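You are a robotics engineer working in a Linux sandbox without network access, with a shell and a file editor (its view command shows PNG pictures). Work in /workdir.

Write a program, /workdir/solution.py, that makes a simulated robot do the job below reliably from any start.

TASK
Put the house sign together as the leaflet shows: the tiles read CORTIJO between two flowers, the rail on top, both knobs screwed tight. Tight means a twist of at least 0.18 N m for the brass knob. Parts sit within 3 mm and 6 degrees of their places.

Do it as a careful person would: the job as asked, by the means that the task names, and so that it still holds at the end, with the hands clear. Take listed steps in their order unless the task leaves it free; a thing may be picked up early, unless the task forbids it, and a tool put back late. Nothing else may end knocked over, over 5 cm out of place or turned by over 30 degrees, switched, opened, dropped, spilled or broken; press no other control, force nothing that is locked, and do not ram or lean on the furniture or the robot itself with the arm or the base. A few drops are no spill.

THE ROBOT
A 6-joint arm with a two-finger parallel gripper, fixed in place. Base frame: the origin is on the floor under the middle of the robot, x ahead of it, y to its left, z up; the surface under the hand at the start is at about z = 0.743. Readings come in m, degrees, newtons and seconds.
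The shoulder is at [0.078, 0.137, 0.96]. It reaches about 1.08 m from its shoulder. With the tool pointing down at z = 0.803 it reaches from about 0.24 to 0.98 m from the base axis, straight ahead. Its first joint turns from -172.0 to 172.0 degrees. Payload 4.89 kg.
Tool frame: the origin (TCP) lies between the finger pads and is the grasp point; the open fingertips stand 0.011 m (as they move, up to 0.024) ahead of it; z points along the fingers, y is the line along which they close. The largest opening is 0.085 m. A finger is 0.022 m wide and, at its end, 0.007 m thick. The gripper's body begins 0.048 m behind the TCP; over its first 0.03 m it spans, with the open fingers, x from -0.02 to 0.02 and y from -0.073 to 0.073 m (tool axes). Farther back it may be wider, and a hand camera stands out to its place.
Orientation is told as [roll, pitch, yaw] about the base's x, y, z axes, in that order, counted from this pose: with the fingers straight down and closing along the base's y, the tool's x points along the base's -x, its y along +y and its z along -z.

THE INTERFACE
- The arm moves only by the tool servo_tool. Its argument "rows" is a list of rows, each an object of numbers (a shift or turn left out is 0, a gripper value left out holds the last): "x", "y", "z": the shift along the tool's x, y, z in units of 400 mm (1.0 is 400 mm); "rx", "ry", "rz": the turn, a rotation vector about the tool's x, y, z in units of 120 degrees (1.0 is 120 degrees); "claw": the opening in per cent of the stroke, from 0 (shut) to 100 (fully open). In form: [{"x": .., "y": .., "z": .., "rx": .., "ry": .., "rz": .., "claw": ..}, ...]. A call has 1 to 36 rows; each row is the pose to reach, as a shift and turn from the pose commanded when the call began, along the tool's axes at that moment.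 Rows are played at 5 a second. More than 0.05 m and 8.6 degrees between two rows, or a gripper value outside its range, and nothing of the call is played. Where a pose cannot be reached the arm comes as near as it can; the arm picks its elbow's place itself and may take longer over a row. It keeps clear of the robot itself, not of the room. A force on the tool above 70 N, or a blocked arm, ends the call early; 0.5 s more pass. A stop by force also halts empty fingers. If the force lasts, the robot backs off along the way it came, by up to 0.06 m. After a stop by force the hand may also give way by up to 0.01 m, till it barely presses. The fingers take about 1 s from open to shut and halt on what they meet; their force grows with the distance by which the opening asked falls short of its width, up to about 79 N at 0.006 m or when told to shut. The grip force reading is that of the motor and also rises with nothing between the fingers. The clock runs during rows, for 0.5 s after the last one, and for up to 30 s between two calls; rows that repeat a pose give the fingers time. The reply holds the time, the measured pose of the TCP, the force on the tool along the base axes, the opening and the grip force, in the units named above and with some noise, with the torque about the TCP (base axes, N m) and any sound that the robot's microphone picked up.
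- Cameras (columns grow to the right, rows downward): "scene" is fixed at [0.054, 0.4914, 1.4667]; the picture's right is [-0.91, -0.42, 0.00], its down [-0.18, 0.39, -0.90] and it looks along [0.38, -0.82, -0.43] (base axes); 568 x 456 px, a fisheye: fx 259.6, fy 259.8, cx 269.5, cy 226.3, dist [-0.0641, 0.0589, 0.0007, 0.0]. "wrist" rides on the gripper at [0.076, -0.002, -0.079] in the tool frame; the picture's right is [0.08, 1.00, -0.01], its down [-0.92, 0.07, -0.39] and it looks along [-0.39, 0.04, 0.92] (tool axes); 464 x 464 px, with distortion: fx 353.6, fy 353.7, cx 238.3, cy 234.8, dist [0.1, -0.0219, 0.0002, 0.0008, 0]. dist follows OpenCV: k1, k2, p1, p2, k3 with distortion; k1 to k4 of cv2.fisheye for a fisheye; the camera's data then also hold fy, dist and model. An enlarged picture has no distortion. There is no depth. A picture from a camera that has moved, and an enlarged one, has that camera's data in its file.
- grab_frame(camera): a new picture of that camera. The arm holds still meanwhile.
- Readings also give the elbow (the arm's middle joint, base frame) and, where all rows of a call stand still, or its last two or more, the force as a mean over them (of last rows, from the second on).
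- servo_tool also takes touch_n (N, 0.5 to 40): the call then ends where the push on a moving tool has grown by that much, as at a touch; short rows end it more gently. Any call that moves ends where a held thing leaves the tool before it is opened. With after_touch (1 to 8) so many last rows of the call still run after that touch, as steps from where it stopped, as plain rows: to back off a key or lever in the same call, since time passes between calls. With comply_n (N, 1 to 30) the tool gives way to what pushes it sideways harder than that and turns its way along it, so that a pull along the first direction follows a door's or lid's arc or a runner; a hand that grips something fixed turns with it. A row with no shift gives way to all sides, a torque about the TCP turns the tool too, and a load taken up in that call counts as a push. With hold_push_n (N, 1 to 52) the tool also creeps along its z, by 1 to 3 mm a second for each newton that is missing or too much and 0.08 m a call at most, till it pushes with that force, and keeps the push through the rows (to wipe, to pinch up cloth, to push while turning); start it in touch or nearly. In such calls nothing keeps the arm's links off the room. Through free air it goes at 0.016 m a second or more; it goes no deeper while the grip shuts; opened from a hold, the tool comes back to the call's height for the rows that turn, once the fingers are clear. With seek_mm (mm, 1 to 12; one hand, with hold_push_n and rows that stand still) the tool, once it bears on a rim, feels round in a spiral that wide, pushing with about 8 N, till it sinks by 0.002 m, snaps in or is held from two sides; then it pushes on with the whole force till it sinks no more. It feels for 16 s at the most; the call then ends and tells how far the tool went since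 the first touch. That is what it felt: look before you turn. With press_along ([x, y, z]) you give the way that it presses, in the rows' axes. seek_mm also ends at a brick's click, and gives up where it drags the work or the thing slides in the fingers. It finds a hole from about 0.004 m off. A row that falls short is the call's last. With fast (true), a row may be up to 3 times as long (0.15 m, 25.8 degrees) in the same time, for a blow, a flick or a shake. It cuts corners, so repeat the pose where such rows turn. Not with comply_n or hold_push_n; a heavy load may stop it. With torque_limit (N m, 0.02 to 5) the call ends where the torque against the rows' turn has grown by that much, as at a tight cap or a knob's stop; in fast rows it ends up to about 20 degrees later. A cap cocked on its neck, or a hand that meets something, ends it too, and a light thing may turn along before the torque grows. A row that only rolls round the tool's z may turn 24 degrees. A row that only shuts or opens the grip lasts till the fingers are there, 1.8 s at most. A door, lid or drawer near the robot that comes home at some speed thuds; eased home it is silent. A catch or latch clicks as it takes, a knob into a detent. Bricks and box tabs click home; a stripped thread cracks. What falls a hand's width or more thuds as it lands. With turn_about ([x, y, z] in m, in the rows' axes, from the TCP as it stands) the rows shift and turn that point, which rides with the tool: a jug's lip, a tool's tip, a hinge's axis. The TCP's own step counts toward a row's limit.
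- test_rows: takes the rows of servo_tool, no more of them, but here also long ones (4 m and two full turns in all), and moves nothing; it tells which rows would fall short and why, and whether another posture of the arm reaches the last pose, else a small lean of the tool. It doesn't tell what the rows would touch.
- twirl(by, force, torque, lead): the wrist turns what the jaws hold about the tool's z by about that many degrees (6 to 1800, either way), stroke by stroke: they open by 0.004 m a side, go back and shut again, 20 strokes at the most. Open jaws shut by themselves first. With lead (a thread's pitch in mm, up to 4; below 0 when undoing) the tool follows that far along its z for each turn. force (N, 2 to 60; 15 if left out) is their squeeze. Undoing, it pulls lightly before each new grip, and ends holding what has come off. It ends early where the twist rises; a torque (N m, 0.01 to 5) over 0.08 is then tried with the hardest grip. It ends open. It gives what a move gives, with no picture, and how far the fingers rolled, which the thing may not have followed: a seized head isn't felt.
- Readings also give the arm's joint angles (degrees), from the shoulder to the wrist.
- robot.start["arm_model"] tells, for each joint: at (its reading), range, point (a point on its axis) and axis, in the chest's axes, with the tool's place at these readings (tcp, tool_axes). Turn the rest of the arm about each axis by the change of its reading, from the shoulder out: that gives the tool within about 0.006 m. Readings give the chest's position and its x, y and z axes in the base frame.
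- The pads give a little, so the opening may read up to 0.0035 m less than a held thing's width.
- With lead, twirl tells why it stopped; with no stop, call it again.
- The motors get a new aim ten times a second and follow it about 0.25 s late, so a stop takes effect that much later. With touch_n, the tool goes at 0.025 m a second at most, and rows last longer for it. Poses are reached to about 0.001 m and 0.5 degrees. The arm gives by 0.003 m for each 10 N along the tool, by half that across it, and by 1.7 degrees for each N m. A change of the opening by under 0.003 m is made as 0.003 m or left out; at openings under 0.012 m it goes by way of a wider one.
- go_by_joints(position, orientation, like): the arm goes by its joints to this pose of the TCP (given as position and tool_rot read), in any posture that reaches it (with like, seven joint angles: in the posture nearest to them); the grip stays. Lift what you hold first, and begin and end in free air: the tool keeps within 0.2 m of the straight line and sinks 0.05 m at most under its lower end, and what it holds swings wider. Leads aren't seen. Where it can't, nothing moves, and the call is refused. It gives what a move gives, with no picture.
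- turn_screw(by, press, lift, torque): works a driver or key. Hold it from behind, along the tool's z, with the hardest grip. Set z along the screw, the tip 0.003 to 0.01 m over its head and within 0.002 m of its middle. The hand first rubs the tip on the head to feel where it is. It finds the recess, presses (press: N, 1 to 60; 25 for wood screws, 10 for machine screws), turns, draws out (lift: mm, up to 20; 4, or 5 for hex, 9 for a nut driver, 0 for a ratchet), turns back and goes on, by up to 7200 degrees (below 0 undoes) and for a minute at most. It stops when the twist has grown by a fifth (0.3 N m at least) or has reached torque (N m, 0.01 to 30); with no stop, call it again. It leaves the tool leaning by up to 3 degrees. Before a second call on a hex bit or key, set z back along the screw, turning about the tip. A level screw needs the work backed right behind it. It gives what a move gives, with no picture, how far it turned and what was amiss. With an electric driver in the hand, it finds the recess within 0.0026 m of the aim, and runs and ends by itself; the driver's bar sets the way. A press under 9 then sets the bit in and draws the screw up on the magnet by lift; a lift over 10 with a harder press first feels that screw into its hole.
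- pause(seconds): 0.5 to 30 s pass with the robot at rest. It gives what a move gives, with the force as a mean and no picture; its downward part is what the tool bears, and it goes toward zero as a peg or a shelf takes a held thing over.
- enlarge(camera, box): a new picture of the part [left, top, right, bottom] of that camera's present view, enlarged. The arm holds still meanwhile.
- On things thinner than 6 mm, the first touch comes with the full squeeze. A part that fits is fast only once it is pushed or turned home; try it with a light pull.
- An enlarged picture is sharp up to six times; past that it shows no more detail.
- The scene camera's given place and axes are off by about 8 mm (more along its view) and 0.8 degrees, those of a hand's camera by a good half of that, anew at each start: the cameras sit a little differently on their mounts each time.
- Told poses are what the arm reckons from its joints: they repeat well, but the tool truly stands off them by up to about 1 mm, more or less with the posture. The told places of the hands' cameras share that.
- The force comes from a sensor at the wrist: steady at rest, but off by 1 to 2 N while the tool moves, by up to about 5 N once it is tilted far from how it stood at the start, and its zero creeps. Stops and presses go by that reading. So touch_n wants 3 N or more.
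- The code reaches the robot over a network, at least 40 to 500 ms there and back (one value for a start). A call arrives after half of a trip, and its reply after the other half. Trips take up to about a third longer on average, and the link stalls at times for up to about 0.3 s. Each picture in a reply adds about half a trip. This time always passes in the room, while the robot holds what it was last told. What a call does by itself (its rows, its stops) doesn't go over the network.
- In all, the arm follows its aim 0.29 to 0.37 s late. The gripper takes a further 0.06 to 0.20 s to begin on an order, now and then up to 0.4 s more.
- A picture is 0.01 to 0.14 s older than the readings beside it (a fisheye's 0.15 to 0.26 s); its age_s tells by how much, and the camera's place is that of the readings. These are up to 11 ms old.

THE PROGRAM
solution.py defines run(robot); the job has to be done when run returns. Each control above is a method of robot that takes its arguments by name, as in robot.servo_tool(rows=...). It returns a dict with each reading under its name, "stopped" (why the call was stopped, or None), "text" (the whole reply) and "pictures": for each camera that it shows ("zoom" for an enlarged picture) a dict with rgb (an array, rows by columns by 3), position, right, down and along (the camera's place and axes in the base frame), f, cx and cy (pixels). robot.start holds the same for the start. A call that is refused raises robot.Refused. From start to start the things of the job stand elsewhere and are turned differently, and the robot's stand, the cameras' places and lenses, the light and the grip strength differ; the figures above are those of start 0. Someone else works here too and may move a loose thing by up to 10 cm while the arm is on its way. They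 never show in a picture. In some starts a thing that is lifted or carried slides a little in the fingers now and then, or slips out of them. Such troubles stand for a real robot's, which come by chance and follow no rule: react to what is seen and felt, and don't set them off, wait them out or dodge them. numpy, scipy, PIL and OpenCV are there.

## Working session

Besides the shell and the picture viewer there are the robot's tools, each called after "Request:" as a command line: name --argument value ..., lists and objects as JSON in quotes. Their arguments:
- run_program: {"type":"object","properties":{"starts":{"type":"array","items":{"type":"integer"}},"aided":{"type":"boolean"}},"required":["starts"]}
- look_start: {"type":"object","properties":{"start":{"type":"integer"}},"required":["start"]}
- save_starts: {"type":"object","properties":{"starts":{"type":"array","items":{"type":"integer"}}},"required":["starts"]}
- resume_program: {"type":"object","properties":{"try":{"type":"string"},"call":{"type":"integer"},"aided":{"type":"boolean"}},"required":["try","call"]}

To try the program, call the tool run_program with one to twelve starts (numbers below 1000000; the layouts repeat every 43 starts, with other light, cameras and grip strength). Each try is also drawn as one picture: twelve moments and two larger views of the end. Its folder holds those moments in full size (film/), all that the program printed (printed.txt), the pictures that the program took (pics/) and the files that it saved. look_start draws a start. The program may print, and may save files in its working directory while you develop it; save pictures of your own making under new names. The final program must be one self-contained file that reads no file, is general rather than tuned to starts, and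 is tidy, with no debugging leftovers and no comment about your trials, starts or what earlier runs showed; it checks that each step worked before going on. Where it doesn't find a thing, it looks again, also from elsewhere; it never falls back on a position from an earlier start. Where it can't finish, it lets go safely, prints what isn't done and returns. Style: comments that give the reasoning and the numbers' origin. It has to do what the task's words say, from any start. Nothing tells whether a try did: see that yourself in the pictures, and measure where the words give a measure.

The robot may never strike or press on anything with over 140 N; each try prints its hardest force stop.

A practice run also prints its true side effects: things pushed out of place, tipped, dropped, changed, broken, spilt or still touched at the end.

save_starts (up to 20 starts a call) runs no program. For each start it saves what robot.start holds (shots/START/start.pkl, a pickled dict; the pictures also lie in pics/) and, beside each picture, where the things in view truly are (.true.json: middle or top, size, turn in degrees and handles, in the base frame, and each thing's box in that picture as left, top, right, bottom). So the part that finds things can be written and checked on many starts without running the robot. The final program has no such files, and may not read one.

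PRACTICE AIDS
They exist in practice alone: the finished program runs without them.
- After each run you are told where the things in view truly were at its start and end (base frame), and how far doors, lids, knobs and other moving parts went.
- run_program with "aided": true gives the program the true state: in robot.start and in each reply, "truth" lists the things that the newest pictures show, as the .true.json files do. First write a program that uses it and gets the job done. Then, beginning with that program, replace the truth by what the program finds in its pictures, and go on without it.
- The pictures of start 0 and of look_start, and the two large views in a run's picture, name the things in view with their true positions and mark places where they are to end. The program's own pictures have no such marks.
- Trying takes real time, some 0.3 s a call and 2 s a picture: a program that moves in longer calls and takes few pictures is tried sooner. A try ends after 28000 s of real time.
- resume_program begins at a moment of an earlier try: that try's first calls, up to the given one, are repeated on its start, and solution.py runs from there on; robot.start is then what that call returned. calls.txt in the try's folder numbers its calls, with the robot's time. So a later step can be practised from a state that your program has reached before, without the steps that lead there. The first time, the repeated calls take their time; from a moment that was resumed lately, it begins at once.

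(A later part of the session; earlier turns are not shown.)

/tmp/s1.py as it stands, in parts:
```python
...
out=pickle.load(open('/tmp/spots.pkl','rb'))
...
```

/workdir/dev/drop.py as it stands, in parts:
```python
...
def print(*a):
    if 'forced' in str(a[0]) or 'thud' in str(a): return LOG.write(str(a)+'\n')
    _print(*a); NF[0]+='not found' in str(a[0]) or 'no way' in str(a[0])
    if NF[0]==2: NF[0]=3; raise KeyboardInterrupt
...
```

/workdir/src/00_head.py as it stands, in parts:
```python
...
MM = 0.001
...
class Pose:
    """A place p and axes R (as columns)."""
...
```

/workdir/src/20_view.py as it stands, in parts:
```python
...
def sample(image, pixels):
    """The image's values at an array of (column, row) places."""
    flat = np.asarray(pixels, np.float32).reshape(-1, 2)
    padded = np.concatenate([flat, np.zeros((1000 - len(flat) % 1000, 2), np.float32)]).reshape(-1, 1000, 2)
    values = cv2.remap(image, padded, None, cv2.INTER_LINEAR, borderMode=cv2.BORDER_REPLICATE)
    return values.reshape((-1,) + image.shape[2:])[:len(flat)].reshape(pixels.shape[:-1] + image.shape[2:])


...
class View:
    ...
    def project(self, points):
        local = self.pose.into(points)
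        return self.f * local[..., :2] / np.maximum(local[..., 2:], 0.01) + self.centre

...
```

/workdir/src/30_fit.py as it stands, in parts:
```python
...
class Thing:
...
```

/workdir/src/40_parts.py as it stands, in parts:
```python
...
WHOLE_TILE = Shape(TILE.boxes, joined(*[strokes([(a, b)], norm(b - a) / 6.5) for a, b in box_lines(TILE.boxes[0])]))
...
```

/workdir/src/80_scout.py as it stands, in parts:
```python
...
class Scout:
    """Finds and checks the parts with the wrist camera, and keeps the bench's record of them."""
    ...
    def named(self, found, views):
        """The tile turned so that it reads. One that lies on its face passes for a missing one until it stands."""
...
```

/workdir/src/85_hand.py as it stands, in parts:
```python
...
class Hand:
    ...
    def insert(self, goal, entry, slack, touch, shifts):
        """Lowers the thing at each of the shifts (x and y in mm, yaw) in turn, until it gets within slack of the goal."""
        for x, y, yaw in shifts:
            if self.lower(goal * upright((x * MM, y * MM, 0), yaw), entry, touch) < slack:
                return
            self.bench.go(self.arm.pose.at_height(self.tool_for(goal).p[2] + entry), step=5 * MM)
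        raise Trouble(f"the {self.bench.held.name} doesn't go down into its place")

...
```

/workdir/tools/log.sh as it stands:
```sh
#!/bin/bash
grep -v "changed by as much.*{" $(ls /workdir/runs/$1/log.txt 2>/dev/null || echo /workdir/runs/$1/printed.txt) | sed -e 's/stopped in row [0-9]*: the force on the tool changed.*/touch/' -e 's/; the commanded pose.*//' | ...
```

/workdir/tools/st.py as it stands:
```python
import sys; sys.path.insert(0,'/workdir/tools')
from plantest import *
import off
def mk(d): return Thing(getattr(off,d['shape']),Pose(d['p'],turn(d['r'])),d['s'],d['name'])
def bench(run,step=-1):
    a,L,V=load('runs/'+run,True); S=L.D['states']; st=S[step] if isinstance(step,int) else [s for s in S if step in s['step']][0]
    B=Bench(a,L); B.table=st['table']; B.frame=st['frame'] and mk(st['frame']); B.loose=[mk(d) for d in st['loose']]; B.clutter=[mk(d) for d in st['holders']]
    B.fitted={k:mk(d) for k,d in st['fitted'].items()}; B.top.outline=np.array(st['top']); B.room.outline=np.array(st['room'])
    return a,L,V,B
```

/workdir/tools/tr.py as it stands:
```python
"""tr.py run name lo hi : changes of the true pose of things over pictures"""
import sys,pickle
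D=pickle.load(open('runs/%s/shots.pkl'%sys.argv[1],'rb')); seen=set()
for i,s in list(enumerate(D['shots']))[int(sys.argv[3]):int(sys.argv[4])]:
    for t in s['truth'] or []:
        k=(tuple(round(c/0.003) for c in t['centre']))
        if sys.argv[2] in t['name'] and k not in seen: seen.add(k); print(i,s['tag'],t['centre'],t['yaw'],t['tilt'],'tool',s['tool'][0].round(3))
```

Request:
run_program --starts '[4303,8612,12919,17215]' --aided true

```text
start 4303: the program ran to its end; ended at 2092 s after 799 calls; force stops 0; side effects: none; picture: runs/028_start4303/film.png
truly, at the start (base frame, m): iron sign frame middle [0.806, 0.316, 0.794], turned -98.0 degrees; flower tile middle [0.551, 0.088, 0.784], turned -48.0 degrees; letter c tile middle [0.588, 0.623, 0.785], turned 93.0 degrees; letter o tile middle [0.606, 0.443, 0.785], turned 96.0 degrees; letter t tile middle [0.593, 0.578, 0.785], turned -84.0 degrees; letter i tile middle [0.601, 0.488, 0.785], turned 96.0 degrees; letter j tile middle [0.521, 0.119, 0.784], turned 134.0 degrees; flower tile middle [0.597, 0.533, 0.785], turned 96.0 degrees; top rail middle [0.696, 0.639, 0.754], turned -75.0 degrees; long tile holder middle [0.597, 0.533, 0.756], turned -84.0 degrees
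truly, at the end (base frame, m): iron sign frame middle [0.798, 0.317, 0.794], turned -97.0 degrees; flower tile middle [0.782, 0.18, 0.791], turned -97.0 degrees; letter c tile middle [0.81, 0.42, 0.791], turned -97.0 degrees; letter o tile middle [0.806, 0.386, 0.791], turned -96.0 degrees; letter r tile middle [0.802, 0.351, 0.791], turned -97.0 degrees; letter t tile middle [0.798, 0.317, 0.791], turned -97.0 degrees; letter i tile middle [0.794, 0.284, 0.791], turned -97.0 degrees; letter j tile middle [0.79, 0.249, 0.791], turned -97.0 degrees; letter o tile middle [0.786, 0.214, 0.791], turned -97.0 degrees; flower tile middle [0.814, 0.454, 0.791], turned -97.0 degrees; top rail middle [0.799, 0.317, 0.821], turned -97.0 degrees; brass knob middle [0.779, 0.153, 0.844], turned 76.0 degrees; brass knob middle [0.817, 0.481, 0.844], turned 68.0 degrees; short tile holder middle [0.566, 0.072, 0.755], turned -46.0 degrees
truly, parts that move: kitchen light switch turns from -10 (shut) to 10 (open) degrees: 10 at the start, 10 to 10 on the way, 10 at the end; pantry light switch turns from -10 (shut) to 10 (open) degrees: 10 at the start, 10 to 10 on the way, 10 at the end
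Trouble with tile 3 (O): the frame isn't where it was.
hold [ 0.6 -0.  -3.8] [0. 0. 0.] 0.62 0.92 TRUE [ 0.6 -0.  -4. ] tilt 0 SLIP
Trouble with tile 4 (R): the R isn't where it was.
Trouble with starting the right knob: the frame isn't where it was.
The knobs are tightened to 0.32 and 0.30 N m.
The sign is put together.
real 1342 pics 240 calls 559

start 8612: the program ran to its end; ended at 1427 s after 652 calls; force stops 0; side effects: none; picture: runs/028_start8612/film.png
truly, at the start (base frame, m): iron sign frame middle [0.585, 0.339, 0.783], turned 177.0 degrees; flower tile middle [0.606, 0.042, 0.774], turned 68.0 degrees; letter c tile middle [0.552, 0.568, 0.774], turned 76.0 degrees; letter o tile middle [0.532, 0.484, 0.774], turned 76.0 degrees; letter r tile middle [0.551, 0.655, 0.774], turned 71.0 degrees; letter t tile middle [0.629, 0.178, 0.774], turned 71.0 degrees; letter i tile middle [0.603, 0.099, 0.774], turned 74.0 degrees; letter j tile middle [0.616, 0.138, 0.774], turned -108.0 degrees; letter o tile middle [0.563, 0.61, 0.774], turned 76.0 degrees; flower tile middle [0.542, 0.526, 0.774], turned 73.0 degrees; top rail middle [0.72, 0.571, 0.745], turned -100.0 degrees; brass knob middle [0.83, 0.179, 0.751], turned 52.0 degrees; brass knob middle [0.779, 0.06, 0.755], turned -64.0 degrees
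truly, at the end (base frame, m): iron sign frame middle [0.584, 0.339, 0.783], turned 177.0 degrees; flower tile middle [0.452, 0.346, 0.78], turned 178.0 degrees; letter c tile middle [0.683, 0.335, 0.78], turned 178.0 degrees; letter o tile middle [0.486, 0.343, 0.78], turned -2.0 degrees; letter r tile middle [0.617, 0.338, 0.78], turned 178.0 degrees; letter t tile middle [0.584, 0.34, 0.78], turned 178.0 degrees; letter i tile middle [0.551, 0.341, 0.78], turned 177.0 degrees; letter j tile middle [0.518, 0.343, 0.78], turned 177.0 degrees; letter o tile middle [0.651, 0.336, 0.78], turned 178.0 degrees; flower tile middle [0.716, 0.334, 0.78], turned 178.0 degrees; top rail middle [0.252, 0.345, 0.745], turned -120.0 degrees; long tile holder middle [0.552, 0.568, 0.747], turned -104.0 degrees; cruet leaflet middle [0.867, 1.111, 0.868], turned -178.0 degrees
truly, parts that move: kitchen light switch turns from -10 (shut) to 10 (open) degrees: 10 at the start, 10 to 10 on the way, 10 at the end; pantry light switch turns from -10 (shut) to 10 (open) degrees: 10 at the start, 10 to 10 on the way, 10 at the end
Trouble with tile 3 (O): the O isn't seen in its place.
Trouble with tile 3 (O): the frame isn't where it was.
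Trouble with tile 4 (R): the R isn't where it was.
hold [-0.6 -0.  -4.2] [0. 0. 0.] 0.69 0.95 TRUE [ 0.5  0.3 -3.5] tilt 0 SLIP
Trouble with the rail: the fingers shut to 2.6 mm at the rail.
Trouble with the rail: the fingers shut to 1.9 mm at the rail.
Trouble with the rail: there is no way to take the rail to its place.
Trouble with the rail: there is no way to take the rail to its place.
real 921 pics 231 calls 421

start 12919: the program ran to its end; ended at 1434 s after 665 calls; force stops 0; side effects: none; picture: runs/028_start12919/film.png
truly, at the start (base frame, m): iron sign frame middle [0.804, 0.368, 0.78], turned -81.0 degrees; flower tile middle [0.578, 0.346, 0.77], turned 74.0 degrees; letter c tile middle [0.565, 0.304, 0.77], turned 73.0 degrees; letter o tile middle [0.541, 0.222, 0.77], turned -107.0 degrees; letter r tile middle [0.553, 0.263, 0.77], turned 75.0 degrees; letter t tile middle [0.504, 0.565, 0.77], turned -79.0 degrees; letter i tile middle [0.485, 0.658, 0.77], turned -78.0 degrees; letter j tile middle [0.513, 0.519, 0.77], turned 102.0 degrees; letter o tile middle [0.452, 0.701, 0.77], turned 110.0 degrees; flower tile middle [0.494, 0.612, 0.77], turned -79.0 degrees; top rail middle [0.628, 0.708, 0.739], turned -77.0 degrees; brass knob middle [0.668, 0.262, 0.749], turned -117.0 degrees; brass knob middle [0.819, 0.083, 0.745], turned -113.0 degrees
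truly, at the end (base frame, m): iron sign frame middle [0.804, 0.368, 0.78], turned -81.0 degrees; flower tile middle [0.781, 0.511, 0.777], turned -81.0 degrees; letter c tile middle [0.786, 0.476, 0.777], turned -81.0 degrees; letter o tile middle [0.792, 0.44, 0.777], turned -81.0 degrees; letter r tile middle [0.798, 0.405, 0.777], turned -81.0 degrees; letter t tile middle [0.804, 0.368, 0.777], turned -81.0 degrees; letter i tile middle [0.81, 0.333, 0.777], turned -81.0 degrees; letter j tile middle [0.816, 0.297, 0.777], turned -81.0 degrees; letter o tile middle [0.821, 0.261, 0.777], turned -81.0 degrees; flower tile middle [0.827, 0.225, 0.777], turned -81.0 degrees; top rail middle [0.804, 0.368, 0.808], turned 99.0 degrees; brass knob middle [0.776, 0.54, 0.833], turned -170.0 degrees; brass knob middle [0.832, 0.197, 0.833], turned 11.0 degrees; short tile holder middle [0.559, 0.284, 0.739], turned -106.0 degrees; kitchen light switch middle [0.496, -0.204, 1.172], turned to 10.0 degrees (shut -10.0, open 10.0)
truly, parts that move: kitchen light switch turns from -10 (shut) to 10 (open) degrees: 10 at the start, 10 to 10 on the way, 10 at the end; pantry light switch turns from -10 (shut) to 10 (open) degrees: 10 at the start, 10 to 10 on the way, 10 at the end
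Trouble with tile 3 (O): the frame isn't where it was.
Trouble with tile 4 (R): the R isn't where it was.
Trouble with starting the right knob: the frame isn't where it was.
The knobs are tightened to 0.34 and 0.37 N m.
The sign is put together.
real 1000 pics 197 calls 468

start 17215: the program crashed; ended at 975 s after 400 calls; force stops 0; side effects: sign rail is still touched; picture: runs/028_start17215/film.png
truly, at the start (base frame, m): iron sign frame middle [0.813, 0.213, 0.789], turned 111.0 degrees; flower tile middle [0.576, 0.159, 0.78], turned 104.0 degrees; letter c tile middle [0.588, 0.2, 0.78], turned 106.0 degrees; letter o tile middle [0.597, 0.447, 0.78], turned 90.0 degrees; letter r tile middle [0.612, 0.113, 0.78], turned -74.0 degrees; letter t tile middle [0.624, 0.575, 0.78], turned 88.0 degrees; letter i tile middle [0.625, 0.069, 0.78], turned 102.0 degrees; letter j tile middle [0.623, 0.53, 0.78], turned -92.0 degrees; letter o tile middle [0.599, 0.494, 0.78], turned 97.0 degrees; flower tile middle [0.619, 0.395, 0.78], turned -92.0 degrees; top rail middle [0.75, 0.66, 0.75], turned -65.0 degrees; brass knob middle [0.691, 0.132, 0.76], turned -79.0 degrees; brass knob middle [0.72, 0.012, 0.756], turned 91.0 degrees; short tile holder middle [0.606, 0.135, 0.752], turned -74.0 degrees
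truly, at the end (base frame, m): iron sign frame middle [0.813, 0.213, 0.789], turned 111.0 degrees; letter i tile middle [0.801, 0.244, 0.786], turned 111.0 degrees; letter j tile middle [0.788, 0.276, 0.786], turned 111.0 degrees; letter o tile middle [0.776, 0.309, 0.786], turned 111.0 degrees; flower tile middle [0.764, 0.341, 0.786], turned 111.0 degrees; top rail middle [0.75, 0.66, 0.779], turned -65.0 degrees; brass knob middle [0.691, 0.132, 0.76], turned -79.0 degrees; long tile holder middle [0.621, 0.485, 0.751], turned -92.0 degrees; sign leaflet middle [0.994, 0.4, 0.884], turned -87.0 degrees; cruet leaflet middle [0.853, 1.027, 0.884], turned -178.0 degrees
Trouble with tile 3 (O): the frame isn't where it was.
Trouble with tile 4 (R): the R isn't where it was.
real 607 pics 137 calls 263
Traceback (most recent call last):
  File "solution.py", line 2179, in run
    try: _run(robot)
         ~~~~^^^^^^^
  File "solution.py", line 2222, in _run
    try: __run(robot)
         ~~~~~^^^^^^^
  File "solution.py", line 2095, in run
    while steps and job.attempt(*steps[0]):
                    ~~~~~~~~~~~^^^^^^^^^^^
  File "solution.py", line 2133, in w
    r=f(self,*a,**k)
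  File "solution.py", line 2133, in w
    r=f(self,*a,**k)
  File "solution.py", line 2076, in attempt
    step()
    ~~~~^^
  File "solution.py", line 1933, in set_rail
    goal = self.over(seat)
  File "solution.py", line 1853, in over
    self.hand.carry(frame.pose * seat)
    ~~~~~~~~~~~~~~~^^^^^^^^^^^^^^^^^^^
  File "solution.py", line 2196, in carry
    tool=next(t for t in opts if b.crowding(t,self.grasp,None)<3)
StopIteration
```

```bash
cd /workdir && tools/log.sh 028_start8612 150 | sed -n '/== tile 3/,/== tile 4/p' | head -20; tools/log.sh 028_start8612 150 | sed -n '/== the rail/,$p' | grep -v "measure frame"; python tools/tr.py 028_start8612 rail 150 240; for r in 4303 12919; do tools/log.sh 028_start$r 150 | sed -n '/== the rail/,/== start/p' | grep -v "measure"; done
```

```text
== tile 3 (O) call 123 pic 50 t 281.2 real 187
  picked O x0 g7 z38 w7 t0 l0 look [0.2 0.3 0. ] [0.   0.   0.52] m 0.96 w -0.1
  hold [ 0.3 -0.  -2.1] [0. 0. 0.] 0.73 0.94 TRUE [ 0.2  0.2 -1.7] tilt 0
  over [0.  1.3 0. ] 0.51
  lower [ 0.1 -0.9 -4.4] None
  accept O [ 0.4  1.3 12. ] [-0.  -2.4  0. ] 0.00
Trouble with tile 3 (O): the O isn't seen in its place.
  measure frame [-6.2  8.4  0. ] [0.   0.   2.24] m 0.39
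Trouble with tile 3 (O): the frame isn't where it was.
  measure frame [0.3 0.1 0. ] [ 0.    0.   -0.11] m 0.86
  frame ('frame [0.5844 0.3391 0.7384] yaw 177.5 up 1.00 m 0.86 | true iron sign frame [-0.6  0.1] yaw 177.0 tilt 0 z 0.739', 0.988) table 0.7384
  enter 69 O [0.5957 0.237  0.7419] yaw 81.9 up 0.00 m 0.82 | true letter o tile [-0.1  0.3] yaw 172.0 tilt 90 z 0.739
  picked O x0 g7 z38 w7 t0 l0 look [-0.4  0.1  0. ] [ 0.    0.   -0.34] m 0.93 w -0.1
  hold [-0.6 -0.  -2. ] [0. 0. 0.] 0.83 0.89 TRUE [-0.1 -0.3 -1.3] tilt 0
  over [0.  0.2 0. ] 0.94
  lower [-0.3  0.   1.9] touch
  accept O [-0.6  0.2 -0.1] [ 0.  -0.1  0. ] 0.97
  FORCED MOVE R
== tile 4 (R) call 190 pic 73 t 433.3 real 279
== the rail call 425 pic 142 t 944.8 real 614
  measure rail [-0.3  0.1 -0. ] [-0.    0.    0.05] m 0.95
  picked rail x0 g8 z-6 w18 t0 l0 look [-0.   0.5 -0. ] [0. 0. 0.] m 0.90 w 0.0
  FORCED DROP rail [0.5522 0.2353 0.7964]
('Trouble with the rail: forced.',)
  enter 162 rail [0.5512 0.2836 0.7438] yaw 98.3 up -1.00 m 0.85 | true top rail [ 0.2 -0.4] yaw 0.0 tilt 180 z 0.739
  measure rail [ 0.4  0.5 -0. ] [-0.   -0.   -0.01] m 0.88
  picked rail x0 g4 z1 w18 t0 l0 look [-0.  -0.5  0. ] [0. 0. 0.] m 0.81 w -1.6
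  hold [ 0.  -0.  -2.4] [0.  0.6 0. ] 0.89 0.89 TRUE [-1.3  0.2 -0.8] tilt 180
  lower [ 0.2  0.4 -0.4] touch
  enter 172 rail [0.4486 0.2035 0.7438] yaw 105.0 up -1.00 m 0.83 | true top rail [0.6 1.5] yaw 15.0 tilt 180 z 0.863
  picked rail x0 g4 z1 w19 t0 l-16 look [-0.   0.4 -0. ] [0. 0. 0.] m 0.80 w -2.6
  hold [0.  0.2 0.6] [ 0.  -0.1  0. ] 0.81 0.81 TRUE [ 0.2 -1.7 -0.3] tilt 118
  lower [0.1 2.8 1.9] None
  enter 178 rail [0.3125 0.2254 0.7438] yaw 15.3 up -1.00 m 0.84 | true top rail [-6.5 -2.6] yaw 105.0 tilt 118 z 0.889
Trouble with the rail: the fingers shut to 2.6 mm at the rail.
  enter 185 rail [0.306  0.2235 0.7438] yaw 15.5 up -1.00 m 0.87 | true top rail [-13.   -4.5] yaw 105.0 tilt 118 z 0.889
  measure rail [0.2 0.6 0. ] [ 0.   -0.    0.11] m 0.87
  picked rail x0 g4 z1 w19 t0 l-16 look [-0.  -1.2 -0. ] [0. 0. 0.] m 0.83 w -2.6
  hold [-0.  -0.1  0.4] [ 0.  -0.3 -0.1] 0.82 0.83 TRUE [-0.1  0.7 -0.2] tilt 118
  lower [ 0.1 -4.1  1.1] None
  enter 195 rail [0.2594 0.3414 0.7438] yaw -30.0 up -1.00 m 0.86 | true top rail [0.4 0.4] yaw -120.0 tilt 180 z 0.739
Trouble with the rail: the fingers shut to 1.9 mm at the rail.
  enter 216 rail [0.8452 1.0074 0.7618] yaw -72.7 up 0.92 m 0.77 
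  enter 218 knob [0.7793 0.0598 0.7384] yaw 0.0 up 1.00 m 0.80 | true brass knob [ 0.3 -0.2] yaw -64.0 tilt 0 z 0.739
  enter 220 knob [0.8356 0.1942 0.7506] yaw -110.6 up -0.00 m 0.89 | true brass knob [1.5 4.2] yaw 52.0 tilt 90 z 0.739
  measure rail [ 0.2 -8.6  3.5] [ 0.01 -0.03 -0.08] m 0.71
Trouble with the rail: there is no way to take the rail to its place.
  measure rail [ 3.9 -0.7  0.7] [-0.01  0.02  0.06] m 0.70
Trouble with the rail: there is no way to take the rail to its place.
real 921 pics 231 calls 421
150 examine [0.551, 0.284, 0.745] 0.0 180 tool [0.726 0.283 0.895]
167 carry [0.448, 0.202, 0.87] 15.0 180 tool [0.449 0.202 0.896]
173 carry [0.319, 0.228, 0.9] 105.0 118 tool [0.337 0.233 0.916]
190 carry [0.265, 0.339, 0.899] -120.0 118 tool [0.281 0.329 0.916]
191 examine [0.259, 0.341, 0.745] -120.0 180 tool [0.356 0.444 0.904]
196 measure [0.252, 0.345, 0.745] -120.0 180 tool [0.447 0.411 0.89 ]
== the rail call 461 pic 152 t 1263.8 real 763
  picked rail x0 g8 z-6 w18 t0 l0 look [ 0.  -0.2  0. ] [0. 0. 0.] m 0.92 w 0.2
  FORCED DROP rail [0.5562 0.3362 0.8109]
('Trouble with the rail: forced.',)
  enter 172 rail [0.5351 0.315  0.7557] yaw 134.7 up 1.00 m 0.83 | true top rail [0.1 0. ] yaw -45.0 tilt 0 z 0.748
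  picked rail x0 g8 z-6 w18 t0 l0 look [ 0.   0.7 -0. ] [0. 0. 0.] m 0.89 w 0.2
  hold [-0.  0. -1.] [ 0.   0.9 -0. ] 0.93 0.95 TRUE [-1.2  0.1 -0.4] tilt 0
  over [-0. -0.  0.] 0.98
  lower [ 0.1 -0.1 -0.1] touch
  accept rail [-0.1 -0.8 -0.5] [-0.   0.1  0. ] 0.87
== starting the left knob call 547 pic 185 t 1493.1 real 882
== the rail call 322 pic 109 t 713.4 real 468
  picked rail x0 g8 z-6 w18 t0 l0 look [ 0.  -0.5 -0. ] [0. 0. 0.] m 0.92 w -0.2
  FORCED DROP rail [0.5296 0.4073 0.7966]
('Trouble with the rail: forced.',)
  enter 129 rail [0.5154 0.4335 0.7405] yaw 29.6 up 1.00 m 0.79 | true top rail [ 1.4 -0.5] yaw -150.0 tilt 0 z 0.731
  picked rail x0 g8 z-6 w18 t0 l0 look [-0.   0.6 -0. ] [0. 0. 0.] m 0.95 w -0.2
  hold [-0.   0.  -1.4] [-0.  -1.2  0. ] 0.89 0.94 TRUE [ 0.8 -0.8 -1.5] tilt 1
  over [-0.  -0.4  0. ] 0.97
  lower [-0.4  0.5 -0.2] touch
  accept rail [0.  0.8 0.1] [-0.   0.1  0.3] 0.87
== starting the left knob call 407 pic 142 t 898.4 real 573
```

```bash
cd /workdir && cat runs/02[578]*/log.txt | grep "^  over" | awk '{print $NF}' | sort -n | head -12 | tr '\n' ' '; ls tools; cat > /tmp/d1.py <<'E'
import sys; sys.path.insert(0,'/workdir/tools')
from st import *
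a,L,V,B=bench('024_start22','tile 4'); S=Scout(B)
f=max([f for f in L.D['fits'] if f['views']==[91,92,93,94]],key=lambda f:f['match'])
B.loose=[]
r=S.named(Thing(WHOLE_TILE,Pose(*f['p']),f['scale']),V[91:95])
G=np.stack(np.meshgrid(np.arange(-16,16.1,0.25),-3.6,np.arange(44,62,0.25)),-1)[0]*MM
for i in (91,92):
    im=sample(V[i].rgb,V[i].project(r.out(G)))
    n,lab,st,c=cv2.connectedComponentsWithStats((im[...,2]>im[...,0]+20).astype(np.uint8))
    print([(round(c[k][1]*.25-16,1),round(c[k][0]*.25+44,1),st[k][2]*.25) for k in range(1,n) if st[k][4]>50])
E
python /tmp/d1.py | sed 's/np.float64//g'
```

```text
0.35 0.37 0.43 0.51 0.82 0.83 0.83 0.83 0.84 0.84 0.84 0.85 M008.pkl
cal0.py
cover.py
ed.py
faces.pkl
hold.py
lay.py
log.sh
mont.py
off.py
plantest.py
refine.py
see.py
st.py
tab.py
tab2.py
tr.py
tri0.py
v.py
x1.npy
xlib.py
[((-0.1), (52.1), (1.5)), ((-9.9), (56.2), (4.5)), ((0.1), (56.1), (4.5)), ((10.3), (56.1), (4.5))]
[((0.0), (52.0), (1.25)), ((-10.0), (56.1), (4.5)), ((0.1), (56.0), (4.5)), ((10.2), (56.0), (4.25))]
```

```bash
cd /workdir && wc -l src/*.py && cat build.sh && cat src/55_read.py
```

```text
   108 src/00_head.py
   148 src/10_arm.py
   168 src/20_view.py
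   189 src/30_fit.py
    97 src/35_calib.py
    79 src/40_parts.py
   107 src/50_find.py
    83 src/55_read.py
   158 src/60_bench.py
   162 src/70_grasp.py
   364 src/80_scout.py
   153 src/85_hand.py
   282 src/90_job.py
  2098 total
#!/bin/bash
# build.sh dev [extra.py] : with hooks ; build.sh : final
cd /workdir
if [ "$1" = dev ]; then cat src/*.py dev/hooks.py $2 > solution.py; else cat src/*.py | grep -v '#DEV$' > solution.py; fi
python -c "import ast;ast.parse(open('solution.py').read())" && wc -l solution.py
# ---------------------------------------------------------------- reading the tiles

FLOWER, BLANK = "flower", "blank"
SIGN = [FLOWER, *"CORTIJO", FLOWER]

# The glaze as brush strokes, traced from enlarged pictures: the width, then x and z along it (mm).
LEFT_BOW = (3.8, -4.5, 36, -6.7, 33, -7.3, 29.5, -6.7, 26, -4.5, 23)
RIGHT_BOW = (3.8, 4.5, 36, 6.7, 33, 7.3, 29.5, 6.7, 26, 4.5, 23)
STEM, FOOT_SERIF = (4.2, 0, 36.8, 0, 22.2), (1.1, -4.3, 20.9, 4.3, 20.9)
BRUSH_STROKES = {
    "C": [LEFT_BOW, (1.6, 7.3, 34, 7.3, 37.3, 2, 38.2, -4, 37), (1.6, 7.5, 25, 7.5, 21.8, 2, 20.7, -4, 22)],
    "O": [LEFT_BOW, RIGHT_BOW, (1.4, -4, 37.2, 0, 38.2, 4, 37.2), (1.4, -4, 21.8, 0, 20.7, 4, 21.8)],
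    "R": [(4.2, -5, 36.8, -5, 22.2), (3.8, 3, 36.3, 4.7, 33.5, 2, 29, 6, 22.3), (1.2, -9, 38, 2, 38),
          (1.4, -4, 28.9, 2, 28.9), (1.1, -9, 20.9, -1, 20.9), (1.1, 5, 20.9, 9.3, 20.9)],
    "T": [STEM, FOOT_SERIF, (1.5, -8.2, 34.3, -8, 38, 8, 38, 8.2, 34.3)],
    "I": [STEM, FOOT_SERIF, (1.1, -4.2, 38.1, 4.2, 38.1)],
    "J": [(4.2, 1.7, 36.8, 1.7, 25, 0.3, 23), (1.6, 0, 21, -5, 21.3, -5.2, 24.2), (1.1, -2.5, 38.1, 5.6, 38.1)],
    FLOWER: [(19.6, 0, 37.3, 0, 37.3), (2.6, 0, 28, 0, 10), (4.5, -9, 21.5, -3, 16, 3, 16, 9, 21.5)],
}
FACE = np.stack(np.meshgrid(np.arange(-12, 12.1, 0.5), -TILE_THICK / 2, np.arange(18, 48.1, 0.5)), -1)[0] * MM


def paint(brush_strokes):
    """The glaze at the points of FACE, and 1 mm to the sides and 2 mm up and down for a slight misfit."""
    canvas = np.ones((265, 345), np.float32)  # in tenths of a mm, rows along x
    for width, *path in brush_strokes:
        points = np.rint((np.reshape(path, (-1, 2)) - (-13.2, 15.8))[:, ::-1] * 10).astype(np.int32)
        cv2.polylines(canvas, [points], False, 0, int(10 * width))
    return blur(canvas, 7)[2::5, 2::5].copy()


GLAZES = {name: paint(brush_strokes) for name, brush_strokes in BRUSH_STROKES.items()}


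def in_sight(eye, points, things):
    shown = np.ones(points.shape[:-1], bool)
    for thing in things:
        shown &= ~thing.hides(eye, points)
    return shown


def glaze_ratings(rgb, shown):
    """Blue and red glaze both lack green. Shadows are divided out for the letters, whose strokes
    are under 7 mm wide; the flower is broader than that and shows in the plain picture."""
    green = blur(rgb[..., 1], 0.8) + 1
    even = green / blur(cv2.morphologyEx(green, cv2.MORPH_CLOSE, np.ones((15, 15))), 2)
    return {name: max(np.nan_to_num(cv2.matchTemplate(glaze, image, cv2.TM_CCOEFF_NORMED, mask=shown), posinf=0).max()
                      for image in (green, even)) for name, glaze in GLAZES.items()}


def read_face(tile, views, neighbours):
    """What the best view shows on the tile's face: a name, BLANK, or None if it can't be told."""
    best, ratings, points = 500, {}, tile.out(FACE)  # fewer than 500 pixels blur the serifs away
    for view in views:
        pixels = view.project(points)
        area = abs(np.linalg.det([pixels[-1, 0] - pixels[0, 0], pixels[0, -1] - pixels[0, 0]]))
        if area > best and tile.into(view.pose.p)[1] < 0:
            shown = (view.shows(pixels) & in_sight(view.pose.p, points, neighbours)).astype(np.uint8)
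            if shown.mean() > 0.6 and area * shown.mean() ** 3 > best:
                best, ratings = area * shown.mean() ** 3, glaze_ratings(sample(view.rgb, pixels), shown)
    if not ratings:
        return None
    # The right glaze rates over 0.87, and the next best lacks at least 2.9 times as much.
    second, first = sorted(ratings, key=ratings.get)[-2:]
    if ratings[first] > 0.8 and 1 - ratings[second] > 1.8 * (1 - ratings[first]):
        return first
    return BLANK if ratings[first] < 0.65 else None


def wall_evidence(frame, view):
    """Above 0 if the frame's tall wall is at its back, as supposed. Seen from 18 to 38 degrees to
    one side, the wall's top makes an edge, and its mirror image lies against plain iron."""
    eye = frame.into(view.pose.p) - WALL_TOP * MM * Z
    along, across = np.meshgrid(np.arange(-130, 131, 4), np.linspace(-2.5, 2.5, 11), indexing="ij")
    pixels = np.array([view.project(frame.out(np.dstack([along, y + across, WALL_TOP + 0 * along]) * MM))
                       for y in (6.4, -6.4)])
    shown = view.shows(pixels).all((0, 2))
    if shown.sum() < 15 or not 18 < abs(heading(eye[:0:-1])) < 38:
        return 0.0
    back, front = np.log(sample(view.rgb, pixels[:, shown]).sum(-1).mean(1) + 30).std(1)
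    return np.log((back + 0.01) / (front + 0.01))
```

```bash
cd /workdir && cat src/90_job.py
```

```text
# ---------------------------------------------------------------- the job

THREAD_PITCH = 1 * MM  # M6
TIGHT = 0.18  # N m


class Job:
    """The leaflet's steps. Each one checks its result, and can be tried again after Trouble."""

    def __init__(self, robot):
        self.arm = Arm(robot)
        self.bench = Bench(self.arm, Lens(self.arm))
        self.scout = Scout(self.bench)
        self.hand = Hand(self.scout)
        self.twists = {-1: 0.0, 1: 0.0}  # that the knob at each end has had

    def steps(self):
        yield "finding the parts", self.scout.take_stock
        yield "bringing the frame within reach", self.bring_frame_near
        for number, name in enumerate(SIGN):
            yield f"tile {number + 1} ({name})", partial(self.set_tile, number)
        yield "the rail", self.set_rail
        yield "starting the left knob", partial(self.start_knob, -1)
        yield "starting the right knob", partial(self.start_knob, 1)
        yield "tightening the knobs", self.tighten_knobs
        yield "the last check of the tiles", self.proofread

    def seat(self, x, z, yaw=0):
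        """A pose in the frame's coordinates, from nominal millimetres."""
        return upright(np.array([x, 0, z]) * MM * self.bench.frame.scale, yaw)

    def over(self, seat, along=0):
        """Carries the held part over its seat. Returns the seat's pose as it is seen from there,
        which takes out the arm's own error. Only near an end does that show how far along it is."""
        bench, frame = self.bench, self.bench.frame
        self.hand.carry(frame.pose * seat)
        seen = fit(frame.moved(frame.pose), [bench.lens.look()], (3, 1.5, 1), (along, 2, 0, 0, 0, 0, 0),
                   bench.assembly(frame)[1:] + bench.in_hand(), frame.pose.R)
        print('  over', (frame.pose.into(seen.pose.p) * 1000).round(1), '%.2f' % seen.match)  #DEV
        if not seen.seen(0.2):  # iron on iron is faint, the more so in the hand's shadow
            self.scout.lose(frame)
            raise Trouble("the frame isn't where it was")
        return seen.pose * seat

    def accept(self, key, part, seat):
        """Enters a part as fitted if it was seen down in its seat. Pockets and studs leave only a millimetre
        of play, so what can be amiss is its height and its tilt; 3 mm and 6 degrees are allowed."""
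        place = self.bench.frame.pose * seat
        offset = part.middle - part.moved(place).middle
        print('  accept', part.name, (place.into(part.pose.p) * 1000).round(1), turn_of(place.R.T @ part.pose.R).round(1), '%.2f' % part.match)  #DEV
        if not part.seen(0.1):
            self.scout.lose(part)
            raise Trouble(f"the {part.name} isn't seen in its place")
        if abs(offset[2]) > 2.5 * MM or norm(offset) > 5 * MM or part.pose.angle_to(place) > 4:
            raise Trouble(f"the {part.name} doesn't sit right")
        self.bench.loose.remove(part)
        self.bench.fitted[key] = part.moved(seat)

    def bring_frame_near(self):
        """The knobs can only be turned with the fingers straight down, so the frame may have to come nearer."""
        bench, frame = self.bench, self.bench.frame
        if stud_overreach(self.arm, frame) < 0:
            return
        if not self.hand.nudge(frame, frame_grasps(frame), nearer_places(bench, frame, stud_overreach)):
            raise Trouble("there is no room to bring the frame nearer")
        self.scout.check_frame()
        if stud_overreach(self.arm, bench.frame) > 0:
            raise Trouble("a stud is still out of reach")

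    def see_tile(self, tile):
        """A tile in the frame as a view of its face shows it: where it sits, and what it reads."""
        bench = self.bench
        screens = [other for other in bench.assembly(bench.frame) if norm(other.pose.p - tile.pose.p) > 5 * MM]
        view = self.scout.inspect(tile.out(FACE[::12, ::15]), slanting(tile.pose.yaw + 90, 42), 0.03, screens=screens)
        # The walls hold it in y. Its glazed border could pass for its top, but it reads only at its true height.
        for rise in (0, 4, 8, 12):
            seen = fit(tile.moved(tile.pose.shifted(rise * MM * Z)), [view], (3, 1.5, 1), (3, 0, 3, 0, 4, 0, 0),
                       screens, tile.pose.R)
            seen.name = read_face(seen, [view], screens)
            if seen.name in SIGN:
                break
        return seen

    def set_tile(self, number):
        seat = self.seat((number - len(SIGN) // 2) * PITCH, POCKET_FLOOR)
        place = Thing(TILE, self.bench.frame.pose * seat, self.bench.frame.scale)
        stray = next((other for other in self.bench.loose if other.name != SIGN[number] and overlaps(place, other)), None)
        if stray and not self.hand.rearrange(stray):
            raise Trouble(f"the {stray.name} is in the way")
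        self.hand.fetch(SIGN[number], [place.pose])
        goal = self.over(seat)
        # A pocket leaves half a millimetre all round. A tile that rubs in it drops home when it is let go.
        self.hand.insert(goal, 31 * MM, 4 * MM, 7, [(0, 0, 0), (1, 0, 0), (-1, 0, 0), (0, 1, 0), (0, -1, 0),
                                                    (2, 0, 0), (-2, 0, 0), (3.5, 0, 0), (-3.5, 0, 0)])
        tile = self.hand.release(goal)
        seen = self.see_tile(tile)
        tile.pose, tile.match = seen.pose, seen.match * (seen.name == tile.name)
        self.accept(("tile", number), tile, seat)

    def checked_rail(self):
        rail = next(thing for thing in self.bench.loose if thing.shape is RAIL)
        if not self.scout.measure(rail, others=self.bench.parts()).seen(0.1):
            self.scout.lose(rail)
            raise Trouble("the rail isn't where it was")
        return rail

    def set_rail(self):
        self.scout.check_frame()
        bench, frame, rail = self.bench, self.bench.frame, self.checked_rail()
        seats = [self.seat(0, POST_TOP, yaw) for yaw in (0, 180)]  # it fits either way round
        goals = [frame.pose * seat for seat in seats]
        if (rail.stands and rail_overreach(self.arm, rail) > 0
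                and self.hand.nudge(rail, awkward_rail_grasps(rail), nearer_places(bench, rail, rail_overreach))):
            self.checked_rail()
        seat = seats[self.hand.fetch("rail", goals)]
        goal = self.over(seat)
        # The holes find the studs from 1.5 mm off; on a stud's tip the rail stops 15 mm high.
        shifts = sorted(product((0, -2, 2, -4, 4), (0, -1.5, 1.5), (0, -0.5, 0.5)),
                        key=lambda shift: norm(np.array(shift) * (1, 1.5, 4.5)))
        self.hand.insert(goal, 25 * MM, 6 * MM, 6, shifts[:21])
        rail = self.hand.release(goal)
        self.scout.check_frame()
        side = min((-90, 90), key=lambda side: abs(wrap(rail.pose.yaw + side - self.arm.bearing(rail.pose.p))))
        views = [self.scout.inspect(rail.out(end * STUD * MM * X), slanting(rail.pose.yaw + side, slant), 0.04)
                 for end, slant in ((-1, 0), (-1, 45), (1, 45), (1, 0))]
        seen = best_of(fit(rail.moved(frame.pose * seat.shifted(rise * MM * Z)), views, (4, 2, 1),
                           (2, 2, 5, 0, 2, 1, 0), axes=rail.pose.R) for rise in (0, 6, 12))
        rail.pose, rail.match = seen.pose, seen.match
        self.accept("rail", rail, seat)

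    def start_knob(self, end):
        """Sets a knob on a stud and gives it the first turn without letting go."""
        self.scout.check_frame()
        arm, bench, frame = self.arm, self.bench, self.bench.frame
        height = STUD_TOP - 5.5  # its countersink takes in that much of the stud before the threads meet
        first = arm.posture(Pose(frame.out(end * STUD * MM * X), DOWN))[1]
        seat = self.seat(end * STUD, height, first + 160 - frame.pose.yaw)  # with the last joint wound right back
        self.hand.fetch("knob", [frame.pose * seat])
        goal = self.over(seat, along=2)
        tool = self.hand.tool_for(goal)
        self.hand.lower(goal, 11 * MM, 4)
        for seek in ({}, {"seek_mm": 3}):  # on the edge of its countersink a push centres it; seeking drags the frame
            if arm.pose.p[2] - tool.p[2] > 2 * MM:
                arm.play([arm.pose] * 8, hold_push_n=8, **seek)
                print('  seek', seek, ((arm.pose.p - tool.p) * 1000).round(1), arm.force)  #DEV
        if not -5 * MM < arm.pose.p[2] - tool.p[2] < 2 * MM:
            raise Trouble("the knob doesn't go onto the stud")
        arm.spin(165 - arm.roll, 10, hold_push_n=4, torque_limit=0.2)
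        show(arm, '  turned'); print('  ', ((arm.pose.p - tool.p) * 1000).round(1), arm.reply['stopped'])  #DEV
        # A light pull: a thread that has taken holds the hand back. 7 N would lift that end of the sign.
        arm.move(arm.pose.shifted(1 * MM * Z))
        if arm.move(arm.pose.shifted(5 * MM * Z), step=0.5 * MM, touch_n=5):
            raise Trouble("the knob's thread hasn't taken")
        show(arm, '  pulled'); print('  ', ((arm.pose.p - tool.p) * 1000).round(1), arm.reply['stopped'])  #DEV
        knob = self.hand.release(goal)
        bench.loose.remove(knob)
        bench.fitted["knob", end] = knob.moved(seat)

    def knob_gap(self, end):
        """How far the knob's foot is seen above the rail."""
        bench, frame = self.bench, self.bench.frame
        knob = bench.fitted["knob", end]
        centre = knob.moved(frame.pose * knob.pose).middle
        views = [self.scout.inspect(centre, slanting(self.arm.bearing(centre) + yaw, 40), 0.035) for yaw in (-60, 60)]
        seat = frame.pose * self.seat(end * STUD, POST_TOP + RAIL_THICK)
        seen = best_of(fit(knob.moved(seat.shifted(rise * MM * Z)), views, (4, 2, 1), (3, 3, 3, 0, 0, 0, 0))
                       for rise in (0, 5))
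        print('  gap', (seat.into(seen.pose.p) * 1000).round(1), '%.2f' % seen.match)  #DEV
        if not seen.seen(0.1):
            del bench.fitted["knob", end]
            self.scout.lose(seen)
            raise Trouble("the knob isn't on its stud")
        return seen.pose.p[2] - seat.p[2]

    def wrench(self, zero):
        """Turns on in small steps and returns the twist reached. That rises by 0.02 N m a degree, until
        the pads slip or the sign turns along. Single readings chatter by 0.1 N m, so four are averaged."""
        readings, twists = [0, 0, 0], [0]
        while twists[-1] < TIGHT + 0.12 and self.arm.roll < 160:
            self.arm.spin(2 if max(readings[-3:]) > 0.08 else 5)
            readings.append(self.arm.torque[2] - zero)
            twists.append(np.mean(readings[-4:]))
            if max(twists[-8:]) < max(twists) > 0.12:
                break
        print('  twists', np.round(readings[3:], 2).tolist(), zero)  #DEV
        return max(twists)

    def tighten_knob(self, end):
        """Strokes with a soft grip, which slips harmlessly when the knob comes down on the rail,
        then small steps with the hardest grip. Returns the twist reached."""
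        if ("knob", end) not in self.bench.fitted:
            self.start_knob(end)
        self.scout.check_frame()
        self.knob_gap(end)
        arm, bench, frame = self.arm, self.bench, self.bench.frame
        width = KNOB_WIDTH * MM * frame.scale
        place = frame.out(np.array([end * STUD, 0, POST_TOP + RAIL_THICK + 4]) * MM) + tip_reach(width) * Z
        tool = Pose(place, pointing(arm.posture(Pose(place, DOWN))[1] + 165))

        def regrip(opening):
            arm.grip(width + 12 * MM)
            arm.spin(-165 - arm.roll)
            bench.go(tool)
            if abs(arm.grip(opening) - width) > 3.5 * MM:
                raise Trouble(f"the fingers shut to {arm.opening / MM:.1f} mm at the knob")

        bench.travel(bench.raised(tool), width + 16 * MM)
        try:
            bench.go(tool, step=5 * MM, touch_n=6)
            turned = 0
            while turned < 9 * 360:  # seven turns bring it down
                regrip(width - 2 * MM)
                free = arm.spin(330, 15, THREAD_PITCH, torque_limit=0.1)
                turned += max(arm.roll + 165, 60)
                print('  stroke', arm.roll, arm.opening, arm.reply['grip_force'], arm.force, arm.torque, arm.reply['stopped'])  #DEV
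                if not free and "torque" in arm.reply["stopped"]:
                    break
            arm.grip(width + 12 * MM)
            arm.spin(-165 - arm.roll)
            arm.feel()
            zero = arm.torque[2]
            regrip(0)
            twist = self.wrench(zero)
        finally:
            arm.grip(width + 16 * MM)
            arm.move(arm.drawn_in(arm.pose.shifted(0.045 * Z)), step=0.012)
        self.scout.check_frame()
        if self.knob_gap(end) > 2 * MM:
            raise Trouble("the knob isn't down on the rail")
        return twist

    def tighten_knobs(self):
        enough = TIGHT + 0.03  # the zero of the reading is that uncertain
        for end, twist in self.twists.items():
            if twist < enough:
                self.twists[end] = self.tighten_knob(end)
        felt = "{:.2f} and {:.2f} N m".format(*self.twists.values())
        if min(self.twists.values()) < enough:
            raise Trouble(f"the twists rose to only {felt}")
        print(f"The knobs are tightened to {felt}.")

    def proofread(self):
        self.scout.check_frame()
        for number, name in enumerate(SIGN):
            tile = self.bench.fitted["tile", number]
            if self.see_tile(tile.moved(self.bench.frame.pose * tile.pose)).name != name:
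                raise Trouble(f"tile {number + 1} reads wrong")

    def attempt(self, name, step):
        """Tries a step up to five times. Tells whether it worked."""
        for tries in range(5):
            try:
                self.hand.put_away()
                if tries and self.bench.frame:
                    self.scout.check_frame()
                if tries == 3:
                    self.bench.loose, self.scout.lost = [], []  # something else may have moved: see everything afresh
                self.scout.take_stock()
                step()
                return True
            except (Trouble, self.arm.robot.Refused) as trouble:
                print(f"Trouble with {name}: {trouble}.")
        return False

    def withdraw(self):
        """Ends with empty fingers, high up between the robot and the work."""
        try:
            self.hand.put_away()
            bearing = self.arm.bearing(self.arm.wrist(self.arm.pose))
            self.bench.travel(Pose(self.arm.around(0.55, bearing, self.bench.table + 0.3), pointing(bearing, 10)))
        except (Trouble, self.arm.robot.Refused) as trouble:
            print(f"The hand could not be taken clear: {trouble}.")


def run(robot):
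    job = Job(robot)
    steps = list(job.steps())
    while steps and job.attempt(*steps[0]):
        steps.pop(0)
    job.withdraw()
    print("Not done: " + ", ".join(name for name, _ in steps) + "." if steps else "The sign is put together.")
```

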